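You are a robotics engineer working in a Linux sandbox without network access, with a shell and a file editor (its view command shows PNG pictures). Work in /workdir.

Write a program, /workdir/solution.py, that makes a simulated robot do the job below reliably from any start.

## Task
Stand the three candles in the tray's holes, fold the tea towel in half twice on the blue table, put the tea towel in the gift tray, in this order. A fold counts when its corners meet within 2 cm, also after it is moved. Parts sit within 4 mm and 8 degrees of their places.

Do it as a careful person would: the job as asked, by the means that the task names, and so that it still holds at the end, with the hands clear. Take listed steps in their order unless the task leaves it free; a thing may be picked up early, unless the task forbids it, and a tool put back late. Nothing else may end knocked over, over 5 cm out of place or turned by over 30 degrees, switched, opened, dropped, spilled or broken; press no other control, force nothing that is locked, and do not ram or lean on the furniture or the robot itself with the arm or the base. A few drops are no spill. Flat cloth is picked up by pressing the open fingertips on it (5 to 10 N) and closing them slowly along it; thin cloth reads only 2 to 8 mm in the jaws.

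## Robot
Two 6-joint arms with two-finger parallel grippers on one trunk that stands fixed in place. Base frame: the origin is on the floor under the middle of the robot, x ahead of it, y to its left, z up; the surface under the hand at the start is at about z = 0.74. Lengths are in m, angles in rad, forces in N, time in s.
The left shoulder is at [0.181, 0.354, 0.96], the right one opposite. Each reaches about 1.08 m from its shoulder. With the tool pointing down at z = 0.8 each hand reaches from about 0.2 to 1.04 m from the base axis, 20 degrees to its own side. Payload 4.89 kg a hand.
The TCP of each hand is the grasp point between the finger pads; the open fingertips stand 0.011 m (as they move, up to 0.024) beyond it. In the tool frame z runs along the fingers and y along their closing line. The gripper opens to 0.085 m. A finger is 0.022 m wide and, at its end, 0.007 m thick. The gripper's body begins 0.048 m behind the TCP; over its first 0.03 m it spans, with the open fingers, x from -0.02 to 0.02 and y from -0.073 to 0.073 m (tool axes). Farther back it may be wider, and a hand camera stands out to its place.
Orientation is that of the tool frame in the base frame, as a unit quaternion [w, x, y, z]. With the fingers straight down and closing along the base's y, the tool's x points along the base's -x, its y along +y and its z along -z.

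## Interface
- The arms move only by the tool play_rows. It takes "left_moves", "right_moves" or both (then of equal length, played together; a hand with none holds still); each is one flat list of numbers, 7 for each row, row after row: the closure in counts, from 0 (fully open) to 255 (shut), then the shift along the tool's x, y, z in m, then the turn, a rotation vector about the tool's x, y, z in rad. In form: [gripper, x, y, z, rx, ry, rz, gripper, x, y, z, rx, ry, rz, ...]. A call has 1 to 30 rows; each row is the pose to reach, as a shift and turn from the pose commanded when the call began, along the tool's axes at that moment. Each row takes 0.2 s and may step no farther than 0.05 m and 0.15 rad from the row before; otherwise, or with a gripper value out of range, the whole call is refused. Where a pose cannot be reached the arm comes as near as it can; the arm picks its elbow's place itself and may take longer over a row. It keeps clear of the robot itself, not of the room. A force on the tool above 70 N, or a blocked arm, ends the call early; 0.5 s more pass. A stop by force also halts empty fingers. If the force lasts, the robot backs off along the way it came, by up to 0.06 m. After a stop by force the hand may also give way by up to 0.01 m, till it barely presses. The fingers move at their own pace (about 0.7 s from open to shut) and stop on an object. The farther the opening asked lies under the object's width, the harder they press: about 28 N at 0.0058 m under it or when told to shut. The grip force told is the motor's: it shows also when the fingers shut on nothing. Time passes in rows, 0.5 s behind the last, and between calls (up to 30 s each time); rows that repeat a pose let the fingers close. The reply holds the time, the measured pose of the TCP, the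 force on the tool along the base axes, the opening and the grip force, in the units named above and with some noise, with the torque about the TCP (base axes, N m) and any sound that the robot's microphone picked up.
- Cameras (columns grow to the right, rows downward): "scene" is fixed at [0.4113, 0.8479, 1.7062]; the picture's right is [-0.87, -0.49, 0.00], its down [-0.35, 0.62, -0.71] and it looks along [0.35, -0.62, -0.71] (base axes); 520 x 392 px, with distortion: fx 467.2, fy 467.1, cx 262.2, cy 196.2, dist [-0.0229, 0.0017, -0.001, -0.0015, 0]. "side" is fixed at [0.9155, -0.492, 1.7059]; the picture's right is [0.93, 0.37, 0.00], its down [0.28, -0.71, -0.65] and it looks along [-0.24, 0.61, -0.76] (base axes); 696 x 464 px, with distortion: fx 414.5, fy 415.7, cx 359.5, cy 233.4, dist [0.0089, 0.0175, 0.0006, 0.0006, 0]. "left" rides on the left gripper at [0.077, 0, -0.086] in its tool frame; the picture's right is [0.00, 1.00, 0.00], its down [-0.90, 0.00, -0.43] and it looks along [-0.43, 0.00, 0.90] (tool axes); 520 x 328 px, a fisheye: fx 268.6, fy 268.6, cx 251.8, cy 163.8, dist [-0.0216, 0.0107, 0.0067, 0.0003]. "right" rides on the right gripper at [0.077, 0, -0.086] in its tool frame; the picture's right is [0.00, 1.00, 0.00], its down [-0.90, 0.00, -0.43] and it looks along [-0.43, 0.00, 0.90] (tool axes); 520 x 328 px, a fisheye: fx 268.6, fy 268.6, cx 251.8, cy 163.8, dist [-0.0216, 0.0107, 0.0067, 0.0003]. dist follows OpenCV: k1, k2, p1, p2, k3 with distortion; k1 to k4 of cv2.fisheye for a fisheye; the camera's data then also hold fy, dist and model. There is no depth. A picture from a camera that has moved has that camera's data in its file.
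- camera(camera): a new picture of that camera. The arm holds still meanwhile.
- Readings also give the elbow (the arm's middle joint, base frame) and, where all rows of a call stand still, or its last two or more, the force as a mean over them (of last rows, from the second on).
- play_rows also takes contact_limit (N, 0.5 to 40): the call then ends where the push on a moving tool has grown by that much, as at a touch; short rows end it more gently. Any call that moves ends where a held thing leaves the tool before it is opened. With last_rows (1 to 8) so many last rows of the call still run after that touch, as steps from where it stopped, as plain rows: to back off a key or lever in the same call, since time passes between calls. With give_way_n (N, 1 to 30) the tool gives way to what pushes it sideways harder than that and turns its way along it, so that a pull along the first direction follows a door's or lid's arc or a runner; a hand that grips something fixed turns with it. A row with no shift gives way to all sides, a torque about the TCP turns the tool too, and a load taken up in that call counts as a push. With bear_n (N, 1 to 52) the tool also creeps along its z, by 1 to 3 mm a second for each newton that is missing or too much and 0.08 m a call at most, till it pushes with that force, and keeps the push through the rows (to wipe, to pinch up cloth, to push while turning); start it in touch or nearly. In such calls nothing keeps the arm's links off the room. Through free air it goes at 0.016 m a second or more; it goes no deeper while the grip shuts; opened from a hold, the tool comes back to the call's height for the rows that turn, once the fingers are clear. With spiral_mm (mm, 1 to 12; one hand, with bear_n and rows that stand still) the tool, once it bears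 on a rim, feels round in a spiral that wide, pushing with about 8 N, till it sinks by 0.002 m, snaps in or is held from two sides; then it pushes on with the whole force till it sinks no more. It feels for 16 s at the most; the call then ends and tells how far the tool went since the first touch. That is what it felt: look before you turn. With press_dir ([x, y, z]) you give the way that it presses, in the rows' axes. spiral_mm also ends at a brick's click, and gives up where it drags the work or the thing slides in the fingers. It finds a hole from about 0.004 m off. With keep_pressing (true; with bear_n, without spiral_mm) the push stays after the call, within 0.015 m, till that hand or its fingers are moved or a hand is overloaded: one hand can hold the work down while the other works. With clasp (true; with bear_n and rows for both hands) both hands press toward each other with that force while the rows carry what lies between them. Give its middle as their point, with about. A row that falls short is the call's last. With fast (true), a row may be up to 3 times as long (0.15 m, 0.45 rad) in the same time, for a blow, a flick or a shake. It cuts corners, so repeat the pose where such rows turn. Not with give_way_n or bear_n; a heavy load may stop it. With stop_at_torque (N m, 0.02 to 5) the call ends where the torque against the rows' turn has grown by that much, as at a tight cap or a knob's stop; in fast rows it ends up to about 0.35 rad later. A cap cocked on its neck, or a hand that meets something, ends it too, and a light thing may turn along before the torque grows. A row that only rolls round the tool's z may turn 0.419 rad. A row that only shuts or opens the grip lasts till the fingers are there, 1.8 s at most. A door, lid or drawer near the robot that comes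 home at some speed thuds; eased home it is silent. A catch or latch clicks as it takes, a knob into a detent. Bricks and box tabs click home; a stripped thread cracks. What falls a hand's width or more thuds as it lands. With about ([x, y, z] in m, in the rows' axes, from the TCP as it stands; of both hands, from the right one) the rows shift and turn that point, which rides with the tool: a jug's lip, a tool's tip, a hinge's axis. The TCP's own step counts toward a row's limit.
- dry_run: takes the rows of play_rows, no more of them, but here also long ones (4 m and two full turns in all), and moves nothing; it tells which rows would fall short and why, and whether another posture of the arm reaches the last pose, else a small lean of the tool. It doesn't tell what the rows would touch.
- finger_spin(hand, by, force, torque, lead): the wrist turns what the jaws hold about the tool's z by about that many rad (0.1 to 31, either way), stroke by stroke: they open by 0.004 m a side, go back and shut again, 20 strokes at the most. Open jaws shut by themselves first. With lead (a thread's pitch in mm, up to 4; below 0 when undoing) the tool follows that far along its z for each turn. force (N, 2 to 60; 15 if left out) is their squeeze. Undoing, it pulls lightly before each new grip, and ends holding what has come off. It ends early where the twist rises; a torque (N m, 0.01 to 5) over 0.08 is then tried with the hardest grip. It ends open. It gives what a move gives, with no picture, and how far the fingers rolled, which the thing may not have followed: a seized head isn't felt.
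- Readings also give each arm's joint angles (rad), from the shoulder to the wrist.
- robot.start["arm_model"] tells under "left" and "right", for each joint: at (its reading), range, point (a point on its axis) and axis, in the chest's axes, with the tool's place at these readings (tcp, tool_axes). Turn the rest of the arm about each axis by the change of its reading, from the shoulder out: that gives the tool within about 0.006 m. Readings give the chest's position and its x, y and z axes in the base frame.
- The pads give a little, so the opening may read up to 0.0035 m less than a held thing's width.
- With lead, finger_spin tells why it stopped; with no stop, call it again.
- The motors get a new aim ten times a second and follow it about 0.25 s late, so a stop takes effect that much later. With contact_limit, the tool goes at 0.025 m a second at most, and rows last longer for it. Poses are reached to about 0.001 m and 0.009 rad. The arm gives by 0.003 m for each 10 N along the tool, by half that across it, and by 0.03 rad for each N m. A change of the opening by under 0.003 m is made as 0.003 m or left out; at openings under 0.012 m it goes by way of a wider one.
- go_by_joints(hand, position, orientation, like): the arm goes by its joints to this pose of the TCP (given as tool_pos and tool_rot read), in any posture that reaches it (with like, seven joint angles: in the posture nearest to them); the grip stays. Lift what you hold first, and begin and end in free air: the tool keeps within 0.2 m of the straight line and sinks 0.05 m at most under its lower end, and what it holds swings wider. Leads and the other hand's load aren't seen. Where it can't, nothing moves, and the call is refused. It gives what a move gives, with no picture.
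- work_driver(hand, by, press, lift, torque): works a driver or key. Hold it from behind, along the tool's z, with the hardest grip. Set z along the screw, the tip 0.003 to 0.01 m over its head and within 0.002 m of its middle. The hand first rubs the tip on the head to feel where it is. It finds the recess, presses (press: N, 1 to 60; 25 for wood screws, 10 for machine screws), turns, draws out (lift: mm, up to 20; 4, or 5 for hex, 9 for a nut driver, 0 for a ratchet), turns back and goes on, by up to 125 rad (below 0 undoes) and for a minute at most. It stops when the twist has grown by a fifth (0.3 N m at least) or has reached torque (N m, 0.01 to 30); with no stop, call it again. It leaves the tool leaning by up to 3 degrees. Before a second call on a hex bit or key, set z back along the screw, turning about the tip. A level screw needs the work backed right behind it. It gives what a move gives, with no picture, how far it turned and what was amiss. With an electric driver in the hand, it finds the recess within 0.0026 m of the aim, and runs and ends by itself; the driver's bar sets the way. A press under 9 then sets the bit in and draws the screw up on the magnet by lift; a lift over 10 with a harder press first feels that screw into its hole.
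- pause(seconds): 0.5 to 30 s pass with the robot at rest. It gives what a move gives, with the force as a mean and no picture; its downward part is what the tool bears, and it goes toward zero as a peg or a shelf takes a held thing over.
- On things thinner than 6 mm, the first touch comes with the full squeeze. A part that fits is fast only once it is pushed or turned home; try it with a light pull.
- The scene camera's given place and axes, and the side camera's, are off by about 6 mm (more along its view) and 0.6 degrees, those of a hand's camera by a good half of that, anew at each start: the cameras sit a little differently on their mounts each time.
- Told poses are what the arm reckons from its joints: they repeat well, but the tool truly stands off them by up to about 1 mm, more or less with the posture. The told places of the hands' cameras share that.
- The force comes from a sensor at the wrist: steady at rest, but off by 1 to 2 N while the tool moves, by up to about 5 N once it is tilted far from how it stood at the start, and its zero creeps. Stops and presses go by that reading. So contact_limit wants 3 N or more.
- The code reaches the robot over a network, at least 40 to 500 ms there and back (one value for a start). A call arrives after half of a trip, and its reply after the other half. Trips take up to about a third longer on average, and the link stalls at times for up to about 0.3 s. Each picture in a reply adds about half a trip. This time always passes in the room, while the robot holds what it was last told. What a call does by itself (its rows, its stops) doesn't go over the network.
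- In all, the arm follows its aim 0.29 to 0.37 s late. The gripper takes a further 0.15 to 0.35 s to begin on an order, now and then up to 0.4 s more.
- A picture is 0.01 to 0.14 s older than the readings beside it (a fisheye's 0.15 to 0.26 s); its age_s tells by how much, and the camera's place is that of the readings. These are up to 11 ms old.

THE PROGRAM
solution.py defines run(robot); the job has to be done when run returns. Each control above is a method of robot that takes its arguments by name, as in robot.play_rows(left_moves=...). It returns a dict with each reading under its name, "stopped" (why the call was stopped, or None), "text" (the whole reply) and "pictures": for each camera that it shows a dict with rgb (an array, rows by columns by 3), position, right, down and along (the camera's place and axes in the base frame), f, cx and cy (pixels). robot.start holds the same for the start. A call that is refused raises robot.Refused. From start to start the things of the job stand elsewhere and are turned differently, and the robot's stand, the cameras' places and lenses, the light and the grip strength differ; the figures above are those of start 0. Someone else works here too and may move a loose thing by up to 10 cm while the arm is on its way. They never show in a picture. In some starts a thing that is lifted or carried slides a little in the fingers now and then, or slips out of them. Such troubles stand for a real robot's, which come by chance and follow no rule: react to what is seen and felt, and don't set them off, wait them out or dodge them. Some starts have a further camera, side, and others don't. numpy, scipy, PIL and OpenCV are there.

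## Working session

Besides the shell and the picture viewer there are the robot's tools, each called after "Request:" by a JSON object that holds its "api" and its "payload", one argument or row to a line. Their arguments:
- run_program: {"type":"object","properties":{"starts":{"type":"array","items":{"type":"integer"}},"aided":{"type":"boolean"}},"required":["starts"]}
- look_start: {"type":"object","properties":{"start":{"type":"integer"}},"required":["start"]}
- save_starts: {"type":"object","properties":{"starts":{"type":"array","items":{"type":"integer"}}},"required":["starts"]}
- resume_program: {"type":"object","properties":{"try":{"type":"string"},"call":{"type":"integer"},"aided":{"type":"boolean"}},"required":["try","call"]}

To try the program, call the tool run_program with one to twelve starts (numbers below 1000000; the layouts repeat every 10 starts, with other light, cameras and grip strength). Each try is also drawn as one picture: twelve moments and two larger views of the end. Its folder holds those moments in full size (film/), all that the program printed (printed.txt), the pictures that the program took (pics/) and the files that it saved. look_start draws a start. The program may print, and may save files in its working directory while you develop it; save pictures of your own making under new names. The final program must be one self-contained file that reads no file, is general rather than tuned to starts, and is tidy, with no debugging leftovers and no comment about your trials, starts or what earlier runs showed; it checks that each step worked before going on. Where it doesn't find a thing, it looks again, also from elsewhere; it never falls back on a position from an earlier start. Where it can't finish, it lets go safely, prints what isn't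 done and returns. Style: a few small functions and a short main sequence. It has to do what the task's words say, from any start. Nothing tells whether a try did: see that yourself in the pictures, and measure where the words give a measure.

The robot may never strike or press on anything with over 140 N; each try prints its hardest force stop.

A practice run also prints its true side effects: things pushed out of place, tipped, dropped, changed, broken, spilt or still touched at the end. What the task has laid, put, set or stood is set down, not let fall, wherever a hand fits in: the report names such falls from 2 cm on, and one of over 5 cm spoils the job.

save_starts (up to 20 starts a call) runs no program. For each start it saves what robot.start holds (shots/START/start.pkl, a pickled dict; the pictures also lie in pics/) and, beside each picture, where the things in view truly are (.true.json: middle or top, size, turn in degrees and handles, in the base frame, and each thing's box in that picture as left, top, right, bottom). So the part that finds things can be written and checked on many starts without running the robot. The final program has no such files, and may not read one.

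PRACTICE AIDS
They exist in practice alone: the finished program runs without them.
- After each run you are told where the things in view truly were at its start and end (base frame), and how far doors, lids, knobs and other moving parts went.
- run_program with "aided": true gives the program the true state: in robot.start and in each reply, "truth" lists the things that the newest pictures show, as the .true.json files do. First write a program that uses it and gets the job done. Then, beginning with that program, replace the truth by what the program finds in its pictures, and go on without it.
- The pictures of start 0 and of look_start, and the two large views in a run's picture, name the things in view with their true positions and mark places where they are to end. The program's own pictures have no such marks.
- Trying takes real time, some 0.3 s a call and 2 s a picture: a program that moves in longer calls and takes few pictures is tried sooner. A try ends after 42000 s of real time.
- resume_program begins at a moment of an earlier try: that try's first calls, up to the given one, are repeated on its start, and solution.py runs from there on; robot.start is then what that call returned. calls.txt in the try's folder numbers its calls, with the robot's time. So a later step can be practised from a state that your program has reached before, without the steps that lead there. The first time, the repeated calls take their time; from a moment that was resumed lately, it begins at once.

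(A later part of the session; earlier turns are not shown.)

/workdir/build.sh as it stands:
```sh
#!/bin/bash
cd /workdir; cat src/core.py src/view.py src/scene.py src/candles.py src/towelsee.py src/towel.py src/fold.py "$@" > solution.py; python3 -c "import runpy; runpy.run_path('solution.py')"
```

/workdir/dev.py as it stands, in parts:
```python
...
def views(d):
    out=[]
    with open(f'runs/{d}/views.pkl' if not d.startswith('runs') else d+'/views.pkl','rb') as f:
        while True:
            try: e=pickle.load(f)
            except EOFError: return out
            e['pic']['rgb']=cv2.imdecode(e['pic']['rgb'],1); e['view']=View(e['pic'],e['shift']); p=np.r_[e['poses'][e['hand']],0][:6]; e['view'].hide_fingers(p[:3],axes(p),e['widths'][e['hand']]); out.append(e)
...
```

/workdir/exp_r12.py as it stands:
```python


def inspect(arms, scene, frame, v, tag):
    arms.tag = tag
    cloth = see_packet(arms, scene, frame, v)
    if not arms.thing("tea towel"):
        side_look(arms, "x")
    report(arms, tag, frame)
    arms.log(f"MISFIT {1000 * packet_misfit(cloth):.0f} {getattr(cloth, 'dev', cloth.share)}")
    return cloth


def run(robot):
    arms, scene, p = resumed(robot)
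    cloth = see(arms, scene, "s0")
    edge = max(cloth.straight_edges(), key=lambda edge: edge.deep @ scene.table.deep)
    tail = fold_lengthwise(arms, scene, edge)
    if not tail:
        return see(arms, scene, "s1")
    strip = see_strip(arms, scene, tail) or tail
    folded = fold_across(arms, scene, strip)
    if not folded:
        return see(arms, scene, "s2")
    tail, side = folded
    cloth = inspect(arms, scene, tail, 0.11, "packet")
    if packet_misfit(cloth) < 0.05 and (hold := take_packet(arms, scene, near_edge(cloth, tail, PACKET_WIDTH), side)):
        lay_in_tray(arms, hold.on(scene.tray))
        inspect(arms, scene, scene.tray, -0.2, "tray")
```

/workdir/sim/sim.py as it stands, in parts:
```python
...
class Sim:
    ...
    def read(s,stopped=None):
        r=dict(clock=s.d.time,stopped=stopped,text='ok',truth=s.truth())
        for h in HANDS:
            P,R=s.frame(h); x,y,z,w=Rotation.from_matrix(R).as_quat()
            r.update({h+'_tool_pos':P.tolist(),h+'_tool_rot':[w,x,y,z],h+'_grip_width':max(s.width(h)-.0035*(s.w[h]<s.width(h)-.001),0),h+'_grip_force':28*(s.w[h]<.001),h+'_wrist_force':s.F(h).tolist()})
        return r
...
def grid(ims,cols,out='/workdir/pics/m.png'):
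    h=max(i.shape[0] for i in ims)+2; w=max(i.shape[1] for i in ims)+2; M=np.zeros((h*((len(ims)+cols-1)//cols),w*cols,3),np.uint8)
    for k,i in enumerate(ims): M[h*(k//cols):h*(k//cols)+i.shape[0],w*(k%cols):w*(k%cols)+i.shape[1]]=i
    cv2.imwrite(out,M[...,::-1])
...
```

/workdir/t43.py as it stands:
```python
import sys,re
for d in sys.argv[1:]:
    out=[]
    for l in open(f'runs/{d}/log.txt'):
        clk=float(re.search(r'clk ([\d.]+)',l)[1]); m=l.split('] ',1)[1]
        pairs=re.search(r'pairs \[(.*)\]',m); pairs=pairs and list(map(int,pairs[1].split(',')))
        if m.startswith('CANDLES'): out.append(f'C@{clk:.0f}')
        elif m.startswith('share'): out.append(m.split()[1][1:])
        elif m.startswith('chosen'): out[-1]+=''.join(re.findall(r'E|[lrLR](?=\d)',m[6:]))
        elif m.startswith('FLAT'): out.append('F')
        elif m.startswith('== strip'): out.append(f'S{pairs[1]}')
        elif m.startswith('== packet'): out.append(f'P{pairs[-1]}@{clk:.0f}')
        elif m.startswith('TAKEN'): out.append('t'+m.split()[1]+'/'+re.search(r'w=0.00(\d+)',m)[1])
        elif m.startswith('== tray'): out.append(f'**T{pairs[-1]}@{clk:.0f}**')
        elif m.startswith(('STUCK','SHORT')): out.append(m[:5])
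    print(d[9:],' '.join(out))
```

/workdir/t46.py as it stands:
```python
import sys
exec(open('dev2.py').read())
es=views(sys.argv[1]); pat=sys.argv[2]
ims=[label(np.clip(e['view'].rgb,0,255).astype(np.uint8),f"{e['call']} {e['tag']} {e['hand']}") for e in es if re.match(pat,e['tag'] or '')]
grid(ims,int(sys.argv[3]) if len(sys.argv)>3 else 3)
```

```bash
cd /workdir; ./build.sh scenes.py devhead.py exp_r12.py; cat exp.py
```

```text
def inspect(arms, scene, frame, v, tag, corner):
    arms.tag = tag
    cloth = see_packet(arms, scene, frame, v)
    if not arms.thing("tea towel"):
        side_look(arms, "x")
    true = report(arms, tag, frame)
    misfit = packet_misfit(cloth)
    arms.log(f"MISFIT {1000 * misfit:.0f} {getattr(cloth, 'dev', cloth.share)}")
    apart = 9 if true is None or misfit > 1 else spatial.distance.pdist(true).max()
    if apart < 0.05:
        arms.tag = "close " + tag
        look_at(arms, {"right": at_height(frame.at(*corner), TABLE_Z)}, 0.2, frame.yaw, 0.0, 0.25)
    return cloth, apart


def pack(arms, scene, brink, side, offset):
    cloth, apart = inspect(arms, scene, brink, 0.1, "packet", (0.04 * side, 0.04))
    if apart > 0.032:
        return
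    tail, edge = packet_tail(cloth, brink.deep), true_brink(cloth.views[0], brink)
    arms.log(f"!VARIANT {offset} side {side} {np.sign(tail.uv(cloth_truth(arms))[:, 0].mean())} brink {1000 * brink.uv(edge.origin)[1]:.0f} {edge.origin} leans {[round(leaning(scene.tray, 0, *p)[5], 2) for p in DOWN_WAY]}")
    slide_to_brink(arms, tail, edge)
    side_look(arms, "slid", edge)
    arms.tag = "holes"
    sight_holes(arms, scene)
    take_packet(arms, edge, side * offset)
    if arms.width("right") < 0.001:
        arms.grip({"right": 0.06})
        follow(arms, edge, TAKE_WAY[1::-1])
        return
    lay_in_tray(arms, scene.tray, edge, side * offset)
    inspect(arms, scene, scene.tray, -0.2, "tray", (0.04 * side, -0.1))
    arms.log(f"TRAY {[x.get('middle', x.get('top')) for x in arms.thing('gift tray')]} {scene.tray.origin}")


def run(robot):
    arms = Arms(robot)
    rng = np.random.default_rng(int(abs(robot.start["pictures"]["scene"]["position"][0]) * 1e4))
    scene = find_scene(arms)
    arms.log(f"CANDLES {place_candles(arms, scene)}")
    brink, history, attempt = find_brink(scene), [[]], 0
    for n in range(30):
        with contextlib.suppress(Stuck):
            arms.tag = f"s{n}"
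            if arms.readings["clock"] > 700:
                return
            cloth = see_towel(arms, scene, attempt)
            if not arms.thing("tea towel"):
                side_look(arms, "x")
            cloth.true = report(arms, f"s{n}")
            arms.log(f"share {cloth.share:.2f} corners {[round(float(k.likeness), 2) for k in cloth.corners]}")
            if poses := middle_grips(arms, scene, cloth):
                strip = see_strip(arms, scene, fold_lengthwise(arms, scene, poses))
                if strip and (side := fold_across(arms, *strip, brink)):
                    pack(arms, scene, brink, side, float(rng.choice([0.004, 0.016])))
                history = [[]]
            elif arms.readings["clock"] > 660:
                return
            else:
                history.append(open_out(arms, scene, cloth, history) if cloth.share > 0.05 else [])
                attempt += not history[-1]
```

Request:
{"api": "resume_program", "payload": {
  "try": "030_start127",
  "call": 76,
  "aided": true
}}

```text
start 127: the program ran to its end; ended at 236 s after 40 calls; force stops 0; side effects: none; picture: runs/033_start127/film.png
truly, at the start (base frame, m): amber candle middle [0.839, 0.218, 0.775], turned 136.0 degrees; amber candle middle [0.713, 0.262, 0.775], turned 138.0 degrees; amber candle middle [0.827, 0.316, 0.775], turned -84.0 degrees; tea towel middle [0.836, 0.011, 0.764], its own corners [[0.957, 0.085, 0.741], [0.861, -0.041, 0.741], [0.731, -0.012, 0.741], [0.823, 0.062, 0.79]], 23% lying open; blue table top [0.98, -0.08, 0.74], turned -90.0 degrees; gift tray top [0.825, -0.415, 0.745], turned -90.0 degrees; gift tray middle [0.865, -0.415, 0.76], turned -90.0 degrees
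truly, at the end (base frame, m): amber candle middle [1.012, -0.414, 0.78], turned 98.0 degrees; amber candle middle [1.011, -0.488, 0.78], turned 92.0 degrees; amber candle middle [1.01, -0.341, 0.78], turned -137.0 degrees; tea towel middle [0.912, 0.006, 0.748], its own corners [[1.048, 0.13, 0.741], [0.714, 0.073, 0.741], [0.722, 0.111, 0.741], [1.066, 0.085, 0.743]], 39% lying open; blue table top [0.98, -0.08, 0.74], turned -90.0 degrees; gift tray top [0.826, -0.414, 0.745], turned -90.0 degrees
```

```bash
cd /workdir; cat runs/033_start127/log.txt; python3 t46.py 033_start127 'tail|strip|over|nip|hang|packet|tray' 4
```

```text
#0 [0s clk 162.5] resumed 030_start127:76
#3 [13s clk 165.4] == s0: [[994, 253, 747], [954, -194, 741], [764, -238, 743], [733, 253, 741]] open 0.8 top 0.763 pairs [195, 261, 449, 492, 499, 542]
#6 [25s clk 169.6] == over [([0.2, -0.7], 0.32, -0.0), ([-0.1, -3.3], 0.31, -2.0)] span 0.494: [[230, 260, 6], [-214, 194, 0], [-246, 1, 2], [246, 0, 0]] open 0.8 top 0.763 pairs [195, 261, 449, 492, 499, 542]
#10 [122s clk 180.3] slid l:[0.674 0.192 0.765 0.    0.    0.002] w=0.0000 F=[ 1.1 -0.3  3.5] r:[ 0.674 -0.188  0.765 -0.004  0.006 -0.002] w=0.0000 F=[1.2 0.3 5.6]
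#12 [137s clk 181.2] == jut: [[226, 263, 1], [-225, 269, 0], [-244, -15, 0], [245, -16, -11]] open 0.87 top 0.765 pairs [280, 285, 451, 489, 546, 550]
#14 [156s clk 187.1] under l:[ 0.646  0.23   0.785 -1.561  0.008  0.901] w=0.0852 F=[-0.1 -2.1  1.5] r:[ 0.645 -0.224  0.786  1.57   0.002 -0.897] w=0.0852 F=[ 2.6  2.4 -1.9]
#15 [193s clk 190.6] nipped l:[ 0.616  0.23   0.764 -1.561  0.008  0.901] w=0.0015 F=[ 0.  -1.9  2.2] r:[ 0.616 -0.224  0.765  1.571  0.    -0.898] w=0.0015 F=[ 3.6  2.1 -1.3]
#16 [195s clk 190.6] == nip: [[226, 263, 1], [-225, 269, 0], [-241, -5, 14], [242, -10, 18]] open 0.87 top 0.765 pairs [274, 275, 451, 483, 539, 544]
#19 [245s clk 194.2] == hang: [[251, -78, 7], [-228, -89, 0], [-243, -83, 348], [242, -86, 355]] open 0.12 top 1.096 pairs [348, 348, 479, 485, 589, 600]
#22 [306s clk 200.1] == tail [([3.2, 52.3], 0.28), ([7.0, 33.0], 0.33)] span 0.491: [[247, 104, 0], [-235, 115, 0], [-241, 138, 102], [242, 135, 109]] open 0.46 top 0.85 pairs [105, 113, 482, 483, 490, 500]
#23 [353s clk 203.2] placed l:[ 0.764  0.236  0.771 -1.608  0.004  0.895] w=0.0015 F=[ 0.4 -1.8  2.3] r:[ 0.746 -0.217  0.771  1.521  0.008 -0.901] w=0.0015 F=[ 3.6  2.6 -1.9]
#28 [460s clk 215.0] == strip: [[235, 0, 0], [-246, 38, 0], [-244, 0, 0], [244, 36, 3]] open 0.49 top 0.76 pairs [38, 38, 479, 482, 489, 490]
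#28 [460s clk 215.0] STRIP depths [191, 188, 182, 171, 163, 160] length 0.491 corners [0.99, 0.99, 0.8, 0.8]
#32 [557s clk 228.1] slid r:[ 0.738  0.002  0.766  0.002 -0.006 -0.002] w=0.0000 F=[ 0.9 -1.   2.5] l:[ 0.969  0.006  0.768  0.006  0.369 -0.164] w=0.0000 F=[-0.4 -1.   1.4]
#36 [588s clk 232.6] == over [([-29.4, 33.5], 0.29, -15.0), ([3.0, 25.6], 0.35, -15.0)] span 0.145: [[128, 370, 0], [71, 36, 0], [109, 44, 0], [83, 388, 2]] open 0.39 top 0.794 pairs [39, 49, 327, 339, 345, 352]
#39 [600s clk 236.1] == s2: [[1048, 130, 741], [714, 73, 741], [722, 111, 741], [1066, 85, 743]] open 0.39 top 0.794 pairs [39, 49, 327, 339, 345, 352]
```

View /workdir/pics/m.png

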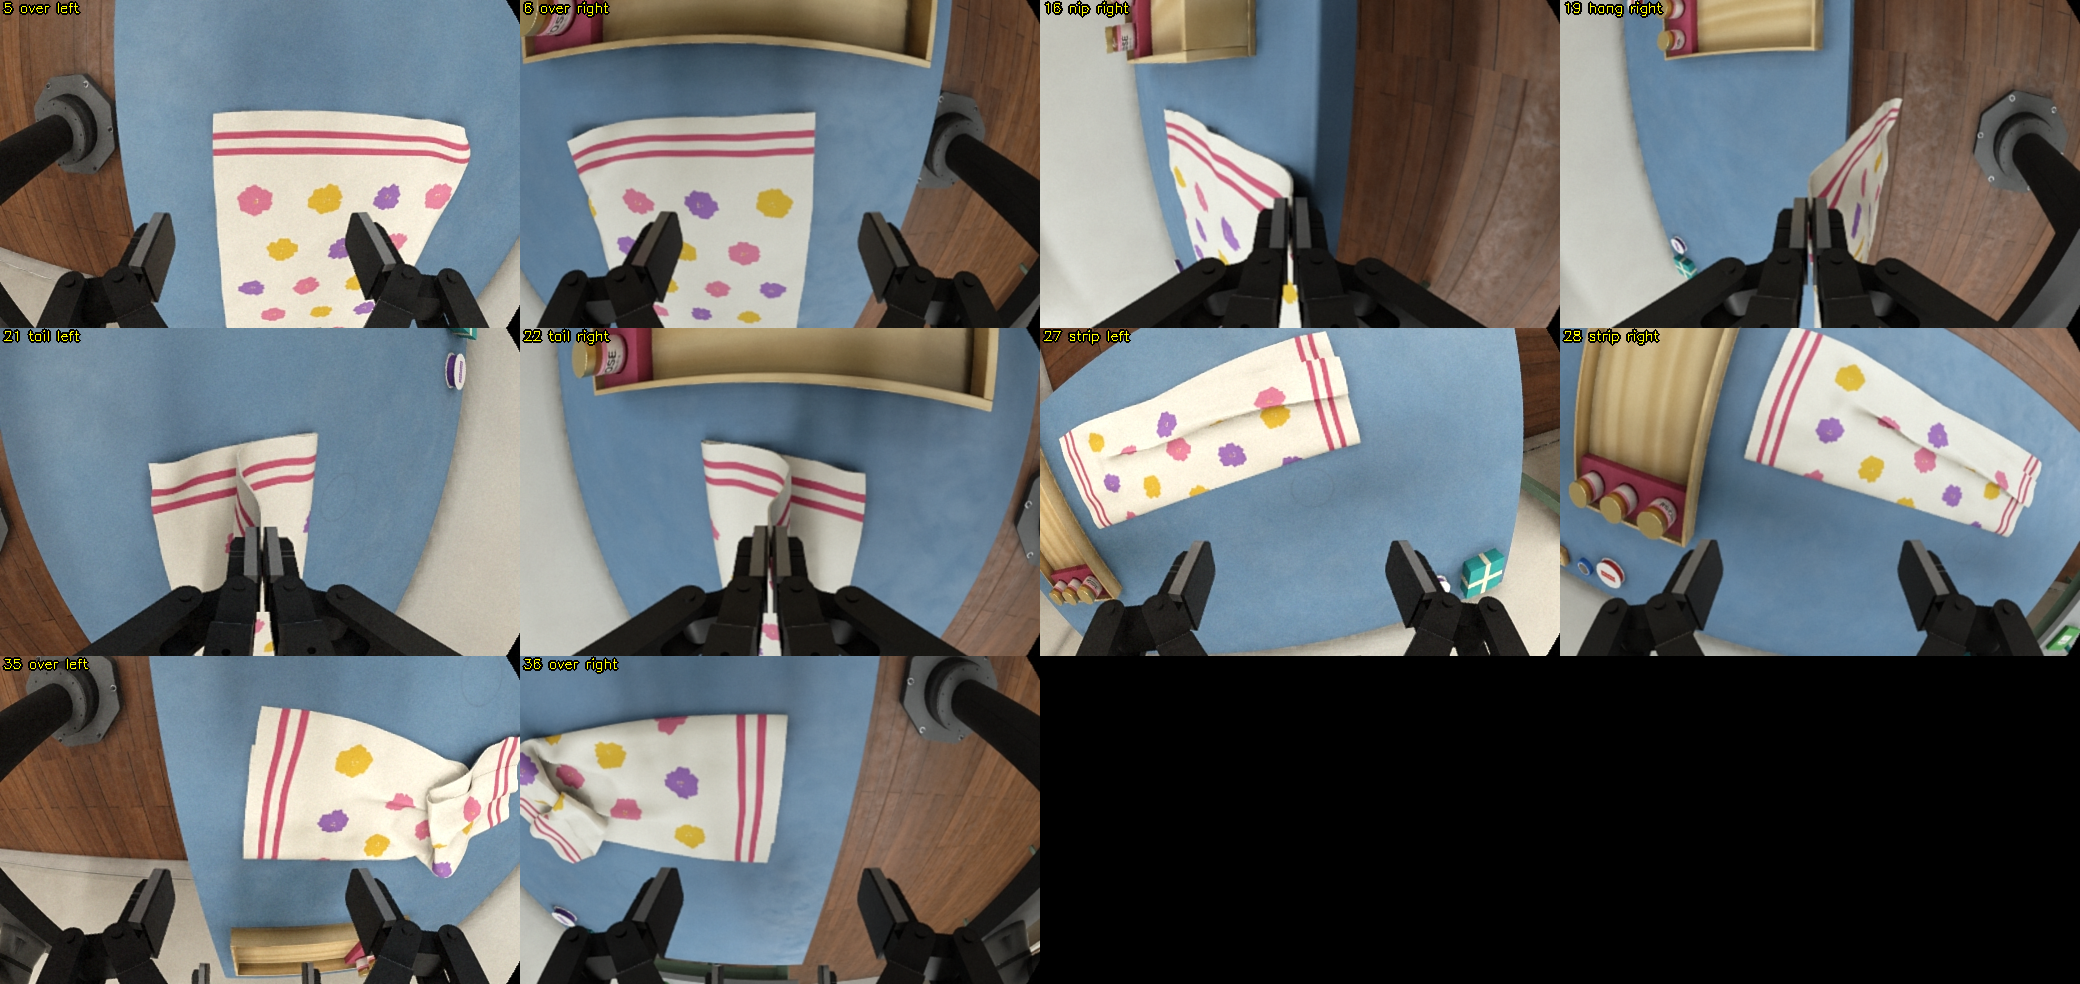

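View /workdir/runs/033_start127/film.png

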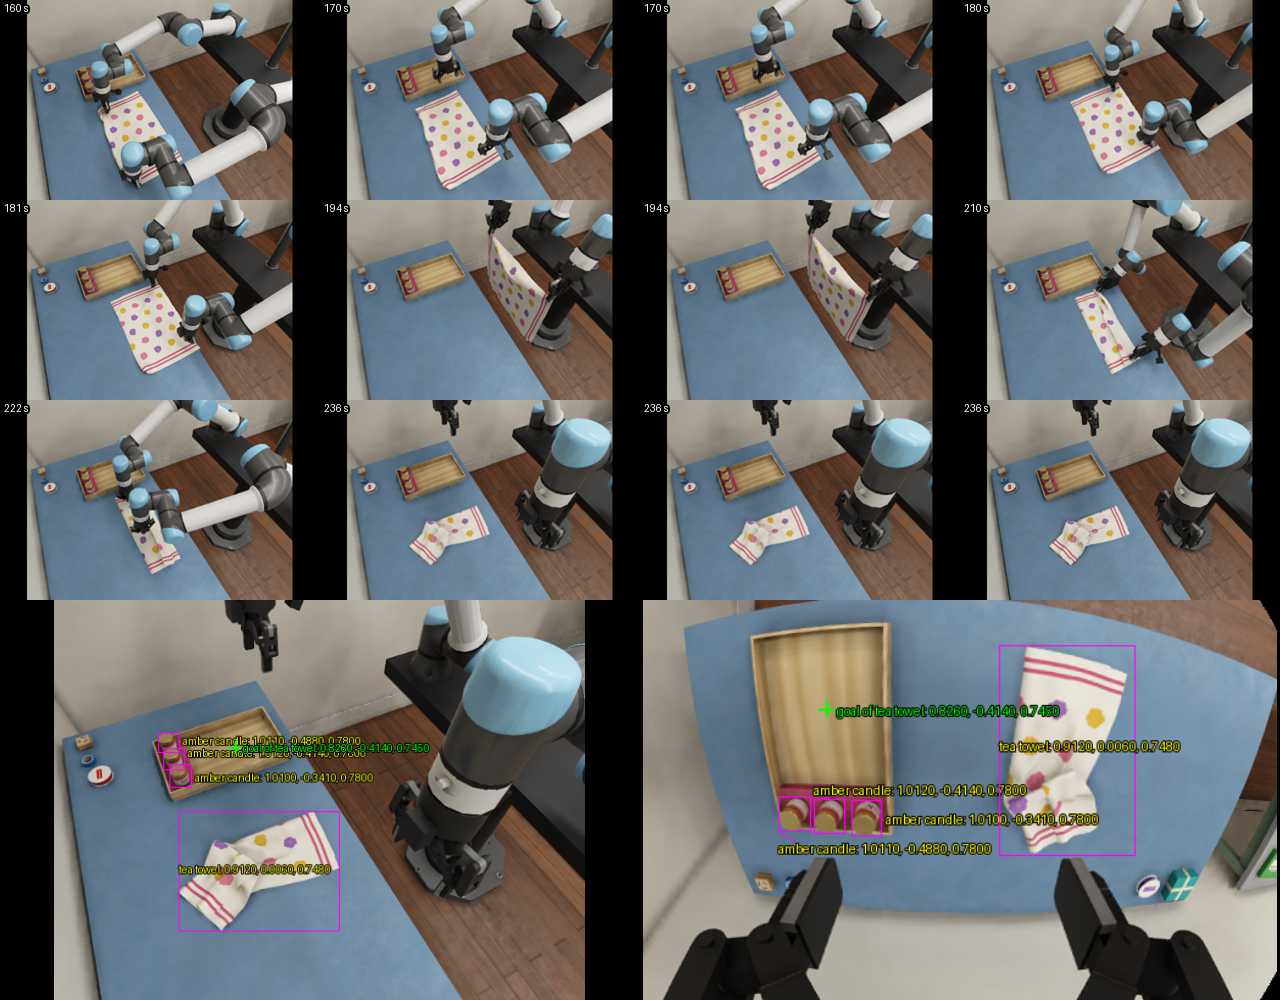

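```bash
cd /workdir; ls old; cat old/fold1.py old/fold2.py 2>/dev/null | grep -v '# dev' | head -150; python3 t43.py runs/030_start* 2>&1 | cut -c1-330
```

```text
fold1.py
fold2.py


def depth_at(cloth, edge, u):
    """How far the cloth reaches from its straight edge at this place."""
    return 0.02 + cloth.extent(edge.at(u, 0.02), edge.deep)


def end_at(cloth, edge, sign, v):
    """The point of the towel's short edge on this side that is this far from its straight long edge."""
    return edge.at(sign * (0.15 + cloth.extent(edge.at(sign * 0.15, v), sign * edge.left)), v)


def flat_edge(cloth):
    """The straight long edge of the towel if it lies flat, with its stripes in view, but for the opposite hem."""
    edge = cloth.long_edge()
    if edge is None or depth_at(cloth, edge, 0) < 0.255:
        return None
    insets = np.arange(0.004, 0.058, 0.002)
    for sign, v in itertools.product((1, -1), (0.06, 0.12, 0.16, 0.2, 0.24)):
        end = end_at(cloth, edge, sign, v)
        red = cloth.at(cloth.red, end - sign * np.outer(insets, edge.left))
        if (abs(sign * edge.uv(end)[0] - TOWEL_LENGTH / 2) > 0.035 or red.sum() < 4
                or abs(red @ insets / red.sum() - np.mean(STRIPES) - 0.002) > 0.008):
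            return None
    return edge


def middle_grips(arms, scene, cloth):
    """By hand, the poses that pinch the middles of the short edges; None unless the towel lies flat and within reach."""
    if not (edge := flat_edge(cloth)):
        return None
    signs = max((dict(zip(HANDS, order)) for order in ((1, -1), (-1, 1))),
                key=lambda signs: arm_gap({hand: edge.at(sign * 0.23, 0.18) for hand, sign in signs.items()}))
    cloth = see_closer(arms, scene, cloth, {hand: edge.at(sign * 0.22, 0.1) for hand, sign in signs.items()})
    closer = cloth.long_edge()
    if closer and closer.deep @ edge.deep > 0.99:
        edge = closer
    corners = {hand: edge.at(sign * TOWEL_LENGTH / 2, 0) for hand, sign in signs.items()}
    ends = {hand: corner + TOWEL_WIDTH / 2 * unit(end_at(cloth, edge, signs[hand], TOWEL_WIDTH / 2) - corner)
            for hand, corner in corners.items()}
    crease = unit(ends["left"] - ends["right"])
    poses = {hand: crease_grip(hand, ends[hand] - SIDE[hand] * 0.016 * crease, crease) for hand in HANDS}
    return poses if all(abs(edge.deep @ (fingertips(poses[hand]) - ends[hand])) < 0.003 for hand in HANDS) else None


def fold_lengthwise(arms, scene, poses):
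    """Lifts the flat towel by the middles of its short edges and lays it down doubled. Returns the lane."""
    pinch(arms, poses, 0.055)
    length, slack = TOWEL_WIDTH / 2 - 0.005, np.linalg.norm(hand_gap(arms)) - 0.006
    lane = find_lane(scene, length, TOWEL_LENGTH, {hand: SIDE[hand] * slack / 2 for hand in HANDS},
                     [("right", 0, -0.07)], heading(across(hand_gap(arms))))
    yaws = {hand: turned(pose[3], lane.left) for hand, pose in poses.items()}
    lift(arms, {hand: lane.at(u, 0.03 - length) for hand, u in lane.holds.items()}, length + 0.05, yaws)
    gap = stretch(arms, TOWEL_LENGTH + 0.01) or slack
    lane.holds = {hand: np.sign(u) * (gap - 0.005) / 2 for hand, u in lane.holds.items()}
    arms.robot.pause(seconds=1)
    lay(arms, lane, lane.way(0.003, length / 2), yaws)
    release(arms, dict.fromkeys(HANDS, 0.005 * lane.deep))
    return lane


def strip_edge(cloth, crease_side):
    """A frame at the middle of the open edge of the once folded towel, v towards its crease."""
    middle, along, _, _ = bounding_box(cloth.points)
    box = Frame(middle, across(along) * np.sign(across(along) @ crease_side))
    left, right = (box.at(u, -cloth.extent(box.at(u, 0), -box.deep)) for u in (0.2, -0.2))
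    edge = Frame((left + right) / 2, across(right - left))
    left, right = (cloth.extent(edge.at(0, 0.05), sign * edge.left) for sign in (1, -1))
    return Frame(edge.at((left - right) / 2, 0), edge.deep)


def see_strip(arms, scene, lane):
    """The open edge of the towel that was folded once in this lane, and its depth; None if the layers don't match."""
    targets = {hand: at_height(lane.at(0.17 * np.sign(u), -0.09), TABLE_Z) for hand, u in lane.holds.items()}
    cloth = Cloth(scene, look_at(arms, targets, 0.36, slant=0.15, offset=0.2))
    if cloth.share < 0.4:
        return None
    edge = strip_edge(cloth, lane.deep)
    depths = np.array([depth_at(cloth, edge, u) for u in (-0.21, -0.15, -0.07, 0.07, 0.15, 0.21)])
    length = 2 * cloth.extent(edge.at(0, 0.05), edge.left)
    if depths.max() > 0.1855 or depths.min() < 0.163 or depths[[0, -1]].min() < 0.169 or not 0.488 < length < 0.505:
        return None
    return edge, depths[2:4].mean()


PACKET_LENGTH, PACKET_WIDTH = TOWEL_LENGTH / 2, TOWEL_WIDTH / 2
SETBACK = 0.005  # the upper half is folded this much short: it creeps forward when the packet is turned over
OVERHANG = 0.032  # how far the packet juts out beyond the brink to be taken

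# Ways of the right hand's fingertips: v, height and lean towards v; in the brink's frame, the last two in the tray's.
FOLD_WAY = [(0.05, 0.28, -0.6), (-0.06, 0.29, -1.1), (-0.06, 0.028, -1.1), (0.02, 0.028, -1.1), (0.1, 0.028, -1.1),
            (0.205, 0.028, -0.55), (0.255, 0.008, -0.3)]
TAKE_WAY = [(-0.06, 0.13, 0.4), (-0.07, -0.001, 0.9), (-0.004, -0.001, 0.9)]
UP_WAY = [(0, 0.03, 0.9), (0.08, 0.2, 0.9), (0.08, 0.31, 0.7)]
DOWN_WAY = [(-0.3, 0.31, 0.5), (-0.41, 0.31, 0.5), (-0.41, 0.225, 0.5), (-0.3, 0.19, 0.3), (-0.2, 0.11, 0.1), (-0.12, 0.04, 0),
            (-0.095, 0.017, -0.1)]
OFF_WAY = [(-0.085, 0.03, -0.05), (-0.085, 0.1, 0)]


def leaning(frame, u, v, height, lean):
    """The right hand's shut fingertips at this place, closing along v and pointing along it as the arm allows."""
    leans = sorted(np.arange(-22, 23) / 20, key=lambda other: abs(other - lean))
    poses = [tip_pose(frame.at(u, v), height, frame.yaw - np.pi / 2, 0, other) for other in leans]
    return next((pose for pose in poses if spare_reach("right", pose) > 0.01), poses[0])


def follow(arms, frame, way, u=0.0, speed=0.15):
    arms.move({"right": [leaning(frame, u, *point) for point in way]}, speed, cloth=True)


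def find_brink(scene):
    """A frame on the table's near edge, at the free place where the right hand leans best."""
    def cost(brink):
        poses = [(leaning(brink, 0, v, height, lean), lean) for v, height, lean in FOLD_WAY + TAKE_WAY]
        return sum(abs(pose[5] - lean) + 3 * (spare_reach("right", pose) < 0.01) for pose, lean in poses)

    brinks = [Frame(scene.table.at(u, 0.01), scene.table.deep) for u in np.arange(-0.4, 0.41, 0.025)]
    return min(brinks, key=lambda brink: cost(brink) + 0.1 * distance_to("right", brink.origin)
               - 100 * min(free_margin(scene, brink.grid((-0.1, 0.11), (0, 0.31), 0.1)).min(), 0))


def raise_ridge(arms, pose):
    """Pinches the first crease under this pose and lets go: a ridge of both layers stays standing."""
    pinch(arms, {"right": pose}, 0.055)
    arms.move({"right": [raised(pose, pose[2] + 0.008)] * 2}, cloth=True)
    arms.grip({"right": 0.04})
    arms.move({"right": [raised(pose, pose[2] + 0.045)]})


def clasp(arms, pose, opening=0.04):
    """Shuts the fingers on a ridge that stands under this pose, without touching the cloth beside it."""
    def at(width):
        return raised(pose, pose[2] - finger_retreat(width))

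    arms.move({"right": [raised(pose, arms.aim["right"][2]), at(opening)]}, jaws={"right": opening})
    arms.play({"right": [(at(share * opening), max(share - 0.3, 0) * opening) for share in (1, 0.65, 0.3, 0, 0)]})


def fold_across(arms, edge, depth, brink):
    """Lifts the strip by a ridge across its middle and draws it over the brink, which lays it down doubled.
    Returns on which side its corners then lie (1: left, -1: right), or None if the fingers missed the ridge."""
    side = np.sign(towards(crease_grip("right", edge.at(0, depth), edge.deep)[3]) @ edge.deep)
    raise_ridge(arms, crease_grip("right", edge.at(-side * SETBACK / 2, depth - 0.018), edge.deep))
    clasp(arms, reach_tip("right", edge.at(-side * SETBACK / 2, depth / 2 + 0.003), 0.006, arms.aim["right"][3], roll=0))
    if arms.width("right") < 0.0015:
        release(arms, {"right": (0, 0)})
        return None
    lift(arms, {"right": brink.at(0, 0.06)}, 0.28, {"right": brink.yaw - np.pi / 2})
    follow(arms, brink, FOLD_WAY, speed=0.2)
    release(arms, {"right": 0.004 * brink.deep}, 0.03)
Traceback (most recent call last):
  File "/workdir/t43.py", line 4, in <module>
    for l in open(f'runs/{d}/log.txt'):
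             ~~~~^^^^^^^^^^^^^^^^^^^^^
FileNotFoundError: [Errno 2] No such file or directory: 'runs/runs/030_start120/log.txt'
```

```bash
cd /workdir; sed -n 100,150p runs/033_start127/calls.txt | cut -c1-200
```

```text
100 203.2 s play_rows
101 209.5 s play_rows
102 211.5 s play_rows
103 215.0 s play_rows
104 215.1 s camera
105 215.3 s camera
106 219.4 s play_rows
107 221.5 s play_rows
108 223.7 s play_rows
109 228.1 s play_rows
110 229.0 s play_rows
111 232.6 s play_rows
112 232.7 s camera
113 232.8 s camera
114 236.1 s play_rows
115 236.2 s camera
116 236.4 s camera
```

```bash
cd /workdir; python3 t43.py $(cd runs; ls -d 030_start*) 2>&1 | cut -c1-420; sed -n 92,103p runs/033_start127/calls.txt; sed -n 92,103p runs/032_start127/calls.txt
```

```text
120 C@144 .24l .44lr .49ELr .83ELR .85 F S105 .58ELR .80ELR .84 F S12 P15@499 t0.016/64 **T16@546** .25l .25l .43lr .86 F S9 P44@748
121 C@106 .25l .49lr .57ElR .86ELR .75ElR .71ELr .64l .42lr .61ELr .60l SHORT .62lr .56ElR .77ELr .63l .35lr .45
122 C@106 .24l .34lr .49ElR .72ELR .79ELR .44l .47lr .56ELr .83 F S23 .50ELR .86 F S18 P182@571 .22l .37lr .51ElR .62
123 C@139 .25l .34lr .59ElR .47l .38lr .53ELr .66ELr .64l .36lr .54ElR .76ELR .85 F S19 P65@638 .26l .39
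124 C@114 .23l .37lr .59ELR .58ELr .85 F S8 P41@336 .27l .33lr .52ELr .85 F S21 P44@521 .25l .31lr .48ELr .53ELr .72
125 C@132 .22l .33lr .54ElR .70ELr .68ElR .67l .45ELR .57ELr .42l .44lr .26l .35lr .61l .30lr .43
126 C@141 .25l .34lr .51ELR .43l .32lr .64ELR .84 F S31 .51ELr .34l .29lr .37l .44lr .35l .36lr .56ELr .93 F S28
127 C@97 .23l .37lr .82 F S12 P37@237 .26l .24l .26l .35lr .66ELr .68ELR .86 F S109 .64ELR .71ELR .85 F S105 .64ELR .78 F S139 .66
128 C@132 .24l .36lr .53ELr .76ELR .90 F S7 P38@355 .25l .24l .24l .23l .22l .22l .18l .32lr .45l .31
129 C@147 .26l .51lr .61ElR .72ElR .78ELR .34l SHORT .35lr .63ELR .72ELR .74ELR .70ELR .77l .35lr .53ElR .75ELr .76
130 C@150 .23l .36lr .57ELr .83ELr .76ELR .79ELR .85 F S16 P59@459 .25l .22l .23l .24l .25l .26l .37
131 C@94 .25l .38lr .55ElR .82 F S59 .54ELR SHORT .86ELR .43l .42lr SHORT SHORT .30r .35lr .55l .55lr .72ELr .82ELr .66ELr .59ELr .60
92 190.6 s play_rows
93 190.7 s camera
94 194.2 s play_rows
95 195.3 s pause
96 195.5 s camera
97 200.1 s play_rows
98 200.2 s camera
99 200.3 s camera
100 203.2 s play_rows
101 209.5 s play_rows
102 211.5 s play_rows
103 215.0 s play_rows
92 190.8 s play_rows
93 190.9 s camera
94 194.4 s play_rows
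95 195.5 s pause
96 195.6 s camera
97 200.4 s play_rows
98 200.5 s camera
99 200.7 s camera
100 203.6 s play_rows
101 205.6 s play_rows
102 207.5 s play_rows
103 211.0 s play_rows
```

```bash
cd /workdir; python3 - <<'EOF'
exec(open('dev2.py').read())
for e in views('033_start127'):
    t=[x for x in e['truth'] or [] if x['name']=='tea towel']
    if t: print(e['call'],e['tag'],e['hand'],t[0]['own_corners'])
es=views('033_start127')
ims=[cv2.resize(e['view'].rgb[60:260,120:420],None,fx=2.5,fy=2.5,interpolation=cv2.INTER_CUBIC) for e in es if e['tag']=='tail']
ims+=[cv2.resize(e['view'].rgb[0:220,0:520],None,fx=1.44,fy=1.44,interpolation=cv2.INTER_CUBIC) for e in es if e['tag']=='strip']
grid(ims,2)
EOF
```

```text
2 s0 left [[0.994, 0.253, 0.747], [0.954, -0.194, 0.741], [0.764, -0.238, 0.743], [0.733, 0.253, 0.741]]
3 s0 right [[0.994, 0.253, 0.747], [0.954, -0.194, 0.741], [0.764, -0.238, 0.743], [0.733, 0.253, 0.741]]
5 over left [[0.994, 0.253, 0.747], [0.954, -0.194, 0.741], [0.764, -0.238, 0.743], [0.733, 0.253, 0.741]]
6 over right [[0.994, 0.253, 0.747], [0.954, -0.194, 0.741], [0.764, -0.238, 0.743], [0.733, 0.253, 0.741]]
16 nip right [[0.896, 0.228, 0.742], [0.902, -0.223, 0.741], [0.628, -0.239, 0.755], [0.623, 0.244, 0.759]]
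19 hang right [[0.555, 0.253, 0.748], [0.544, -0.226, 0.741], [0.55, -0.241, 1.089], [0.547, 0.244, 1.096]]
21 tail left [[0.737, 0.249, 0.741], [0.748, -0.233, 0.741], [0.771, -0.239, 0.843], [0.768, 0.244, 0.85]]
22 tail right [[0.737, 0.249, 0.741], [0.748, -0.233, 0.741], [0.771, -0.239, 0.843], [0.768, 0.244, 0.85]]
27 strip left [[0.735, 0.249, 0.741], [0.749, -0.233, 0.741], [0.711, -0.229, 0.741], [0.772, 0.256, 0.744]]
28 strip right [[0.735, 0.249, 0.741], [0.749, -0.233, 0.741], [0.711, -0.229, 0.741], [0.772, 0.256, 0.744]]
35 over left [[1.048, 0.13, 0.741], [0.714, 0.073, 0.741], [0.722, 0.111, 0.741], [1.066, 0.085, 0.743]]
36 over right [[1.048, 0.13, 0.741], [0.714, 0.073, 0.741], [0.722, 0.111, 0.741], [1.066, 0.085, 0.743]]
38 s2 left [[1.048, 0.13, 0.741], [0.714, 0.073, 0.741], [0.722, 0.111, 0.741], [1.066, 0.085, 0.743]]
39 s2 right [[1.048, 0.13, 0.741], [0.714, 0.073, 0.741], [0.722, 0.111, 0.741], [1.066, 0.085, 0.743]]
```

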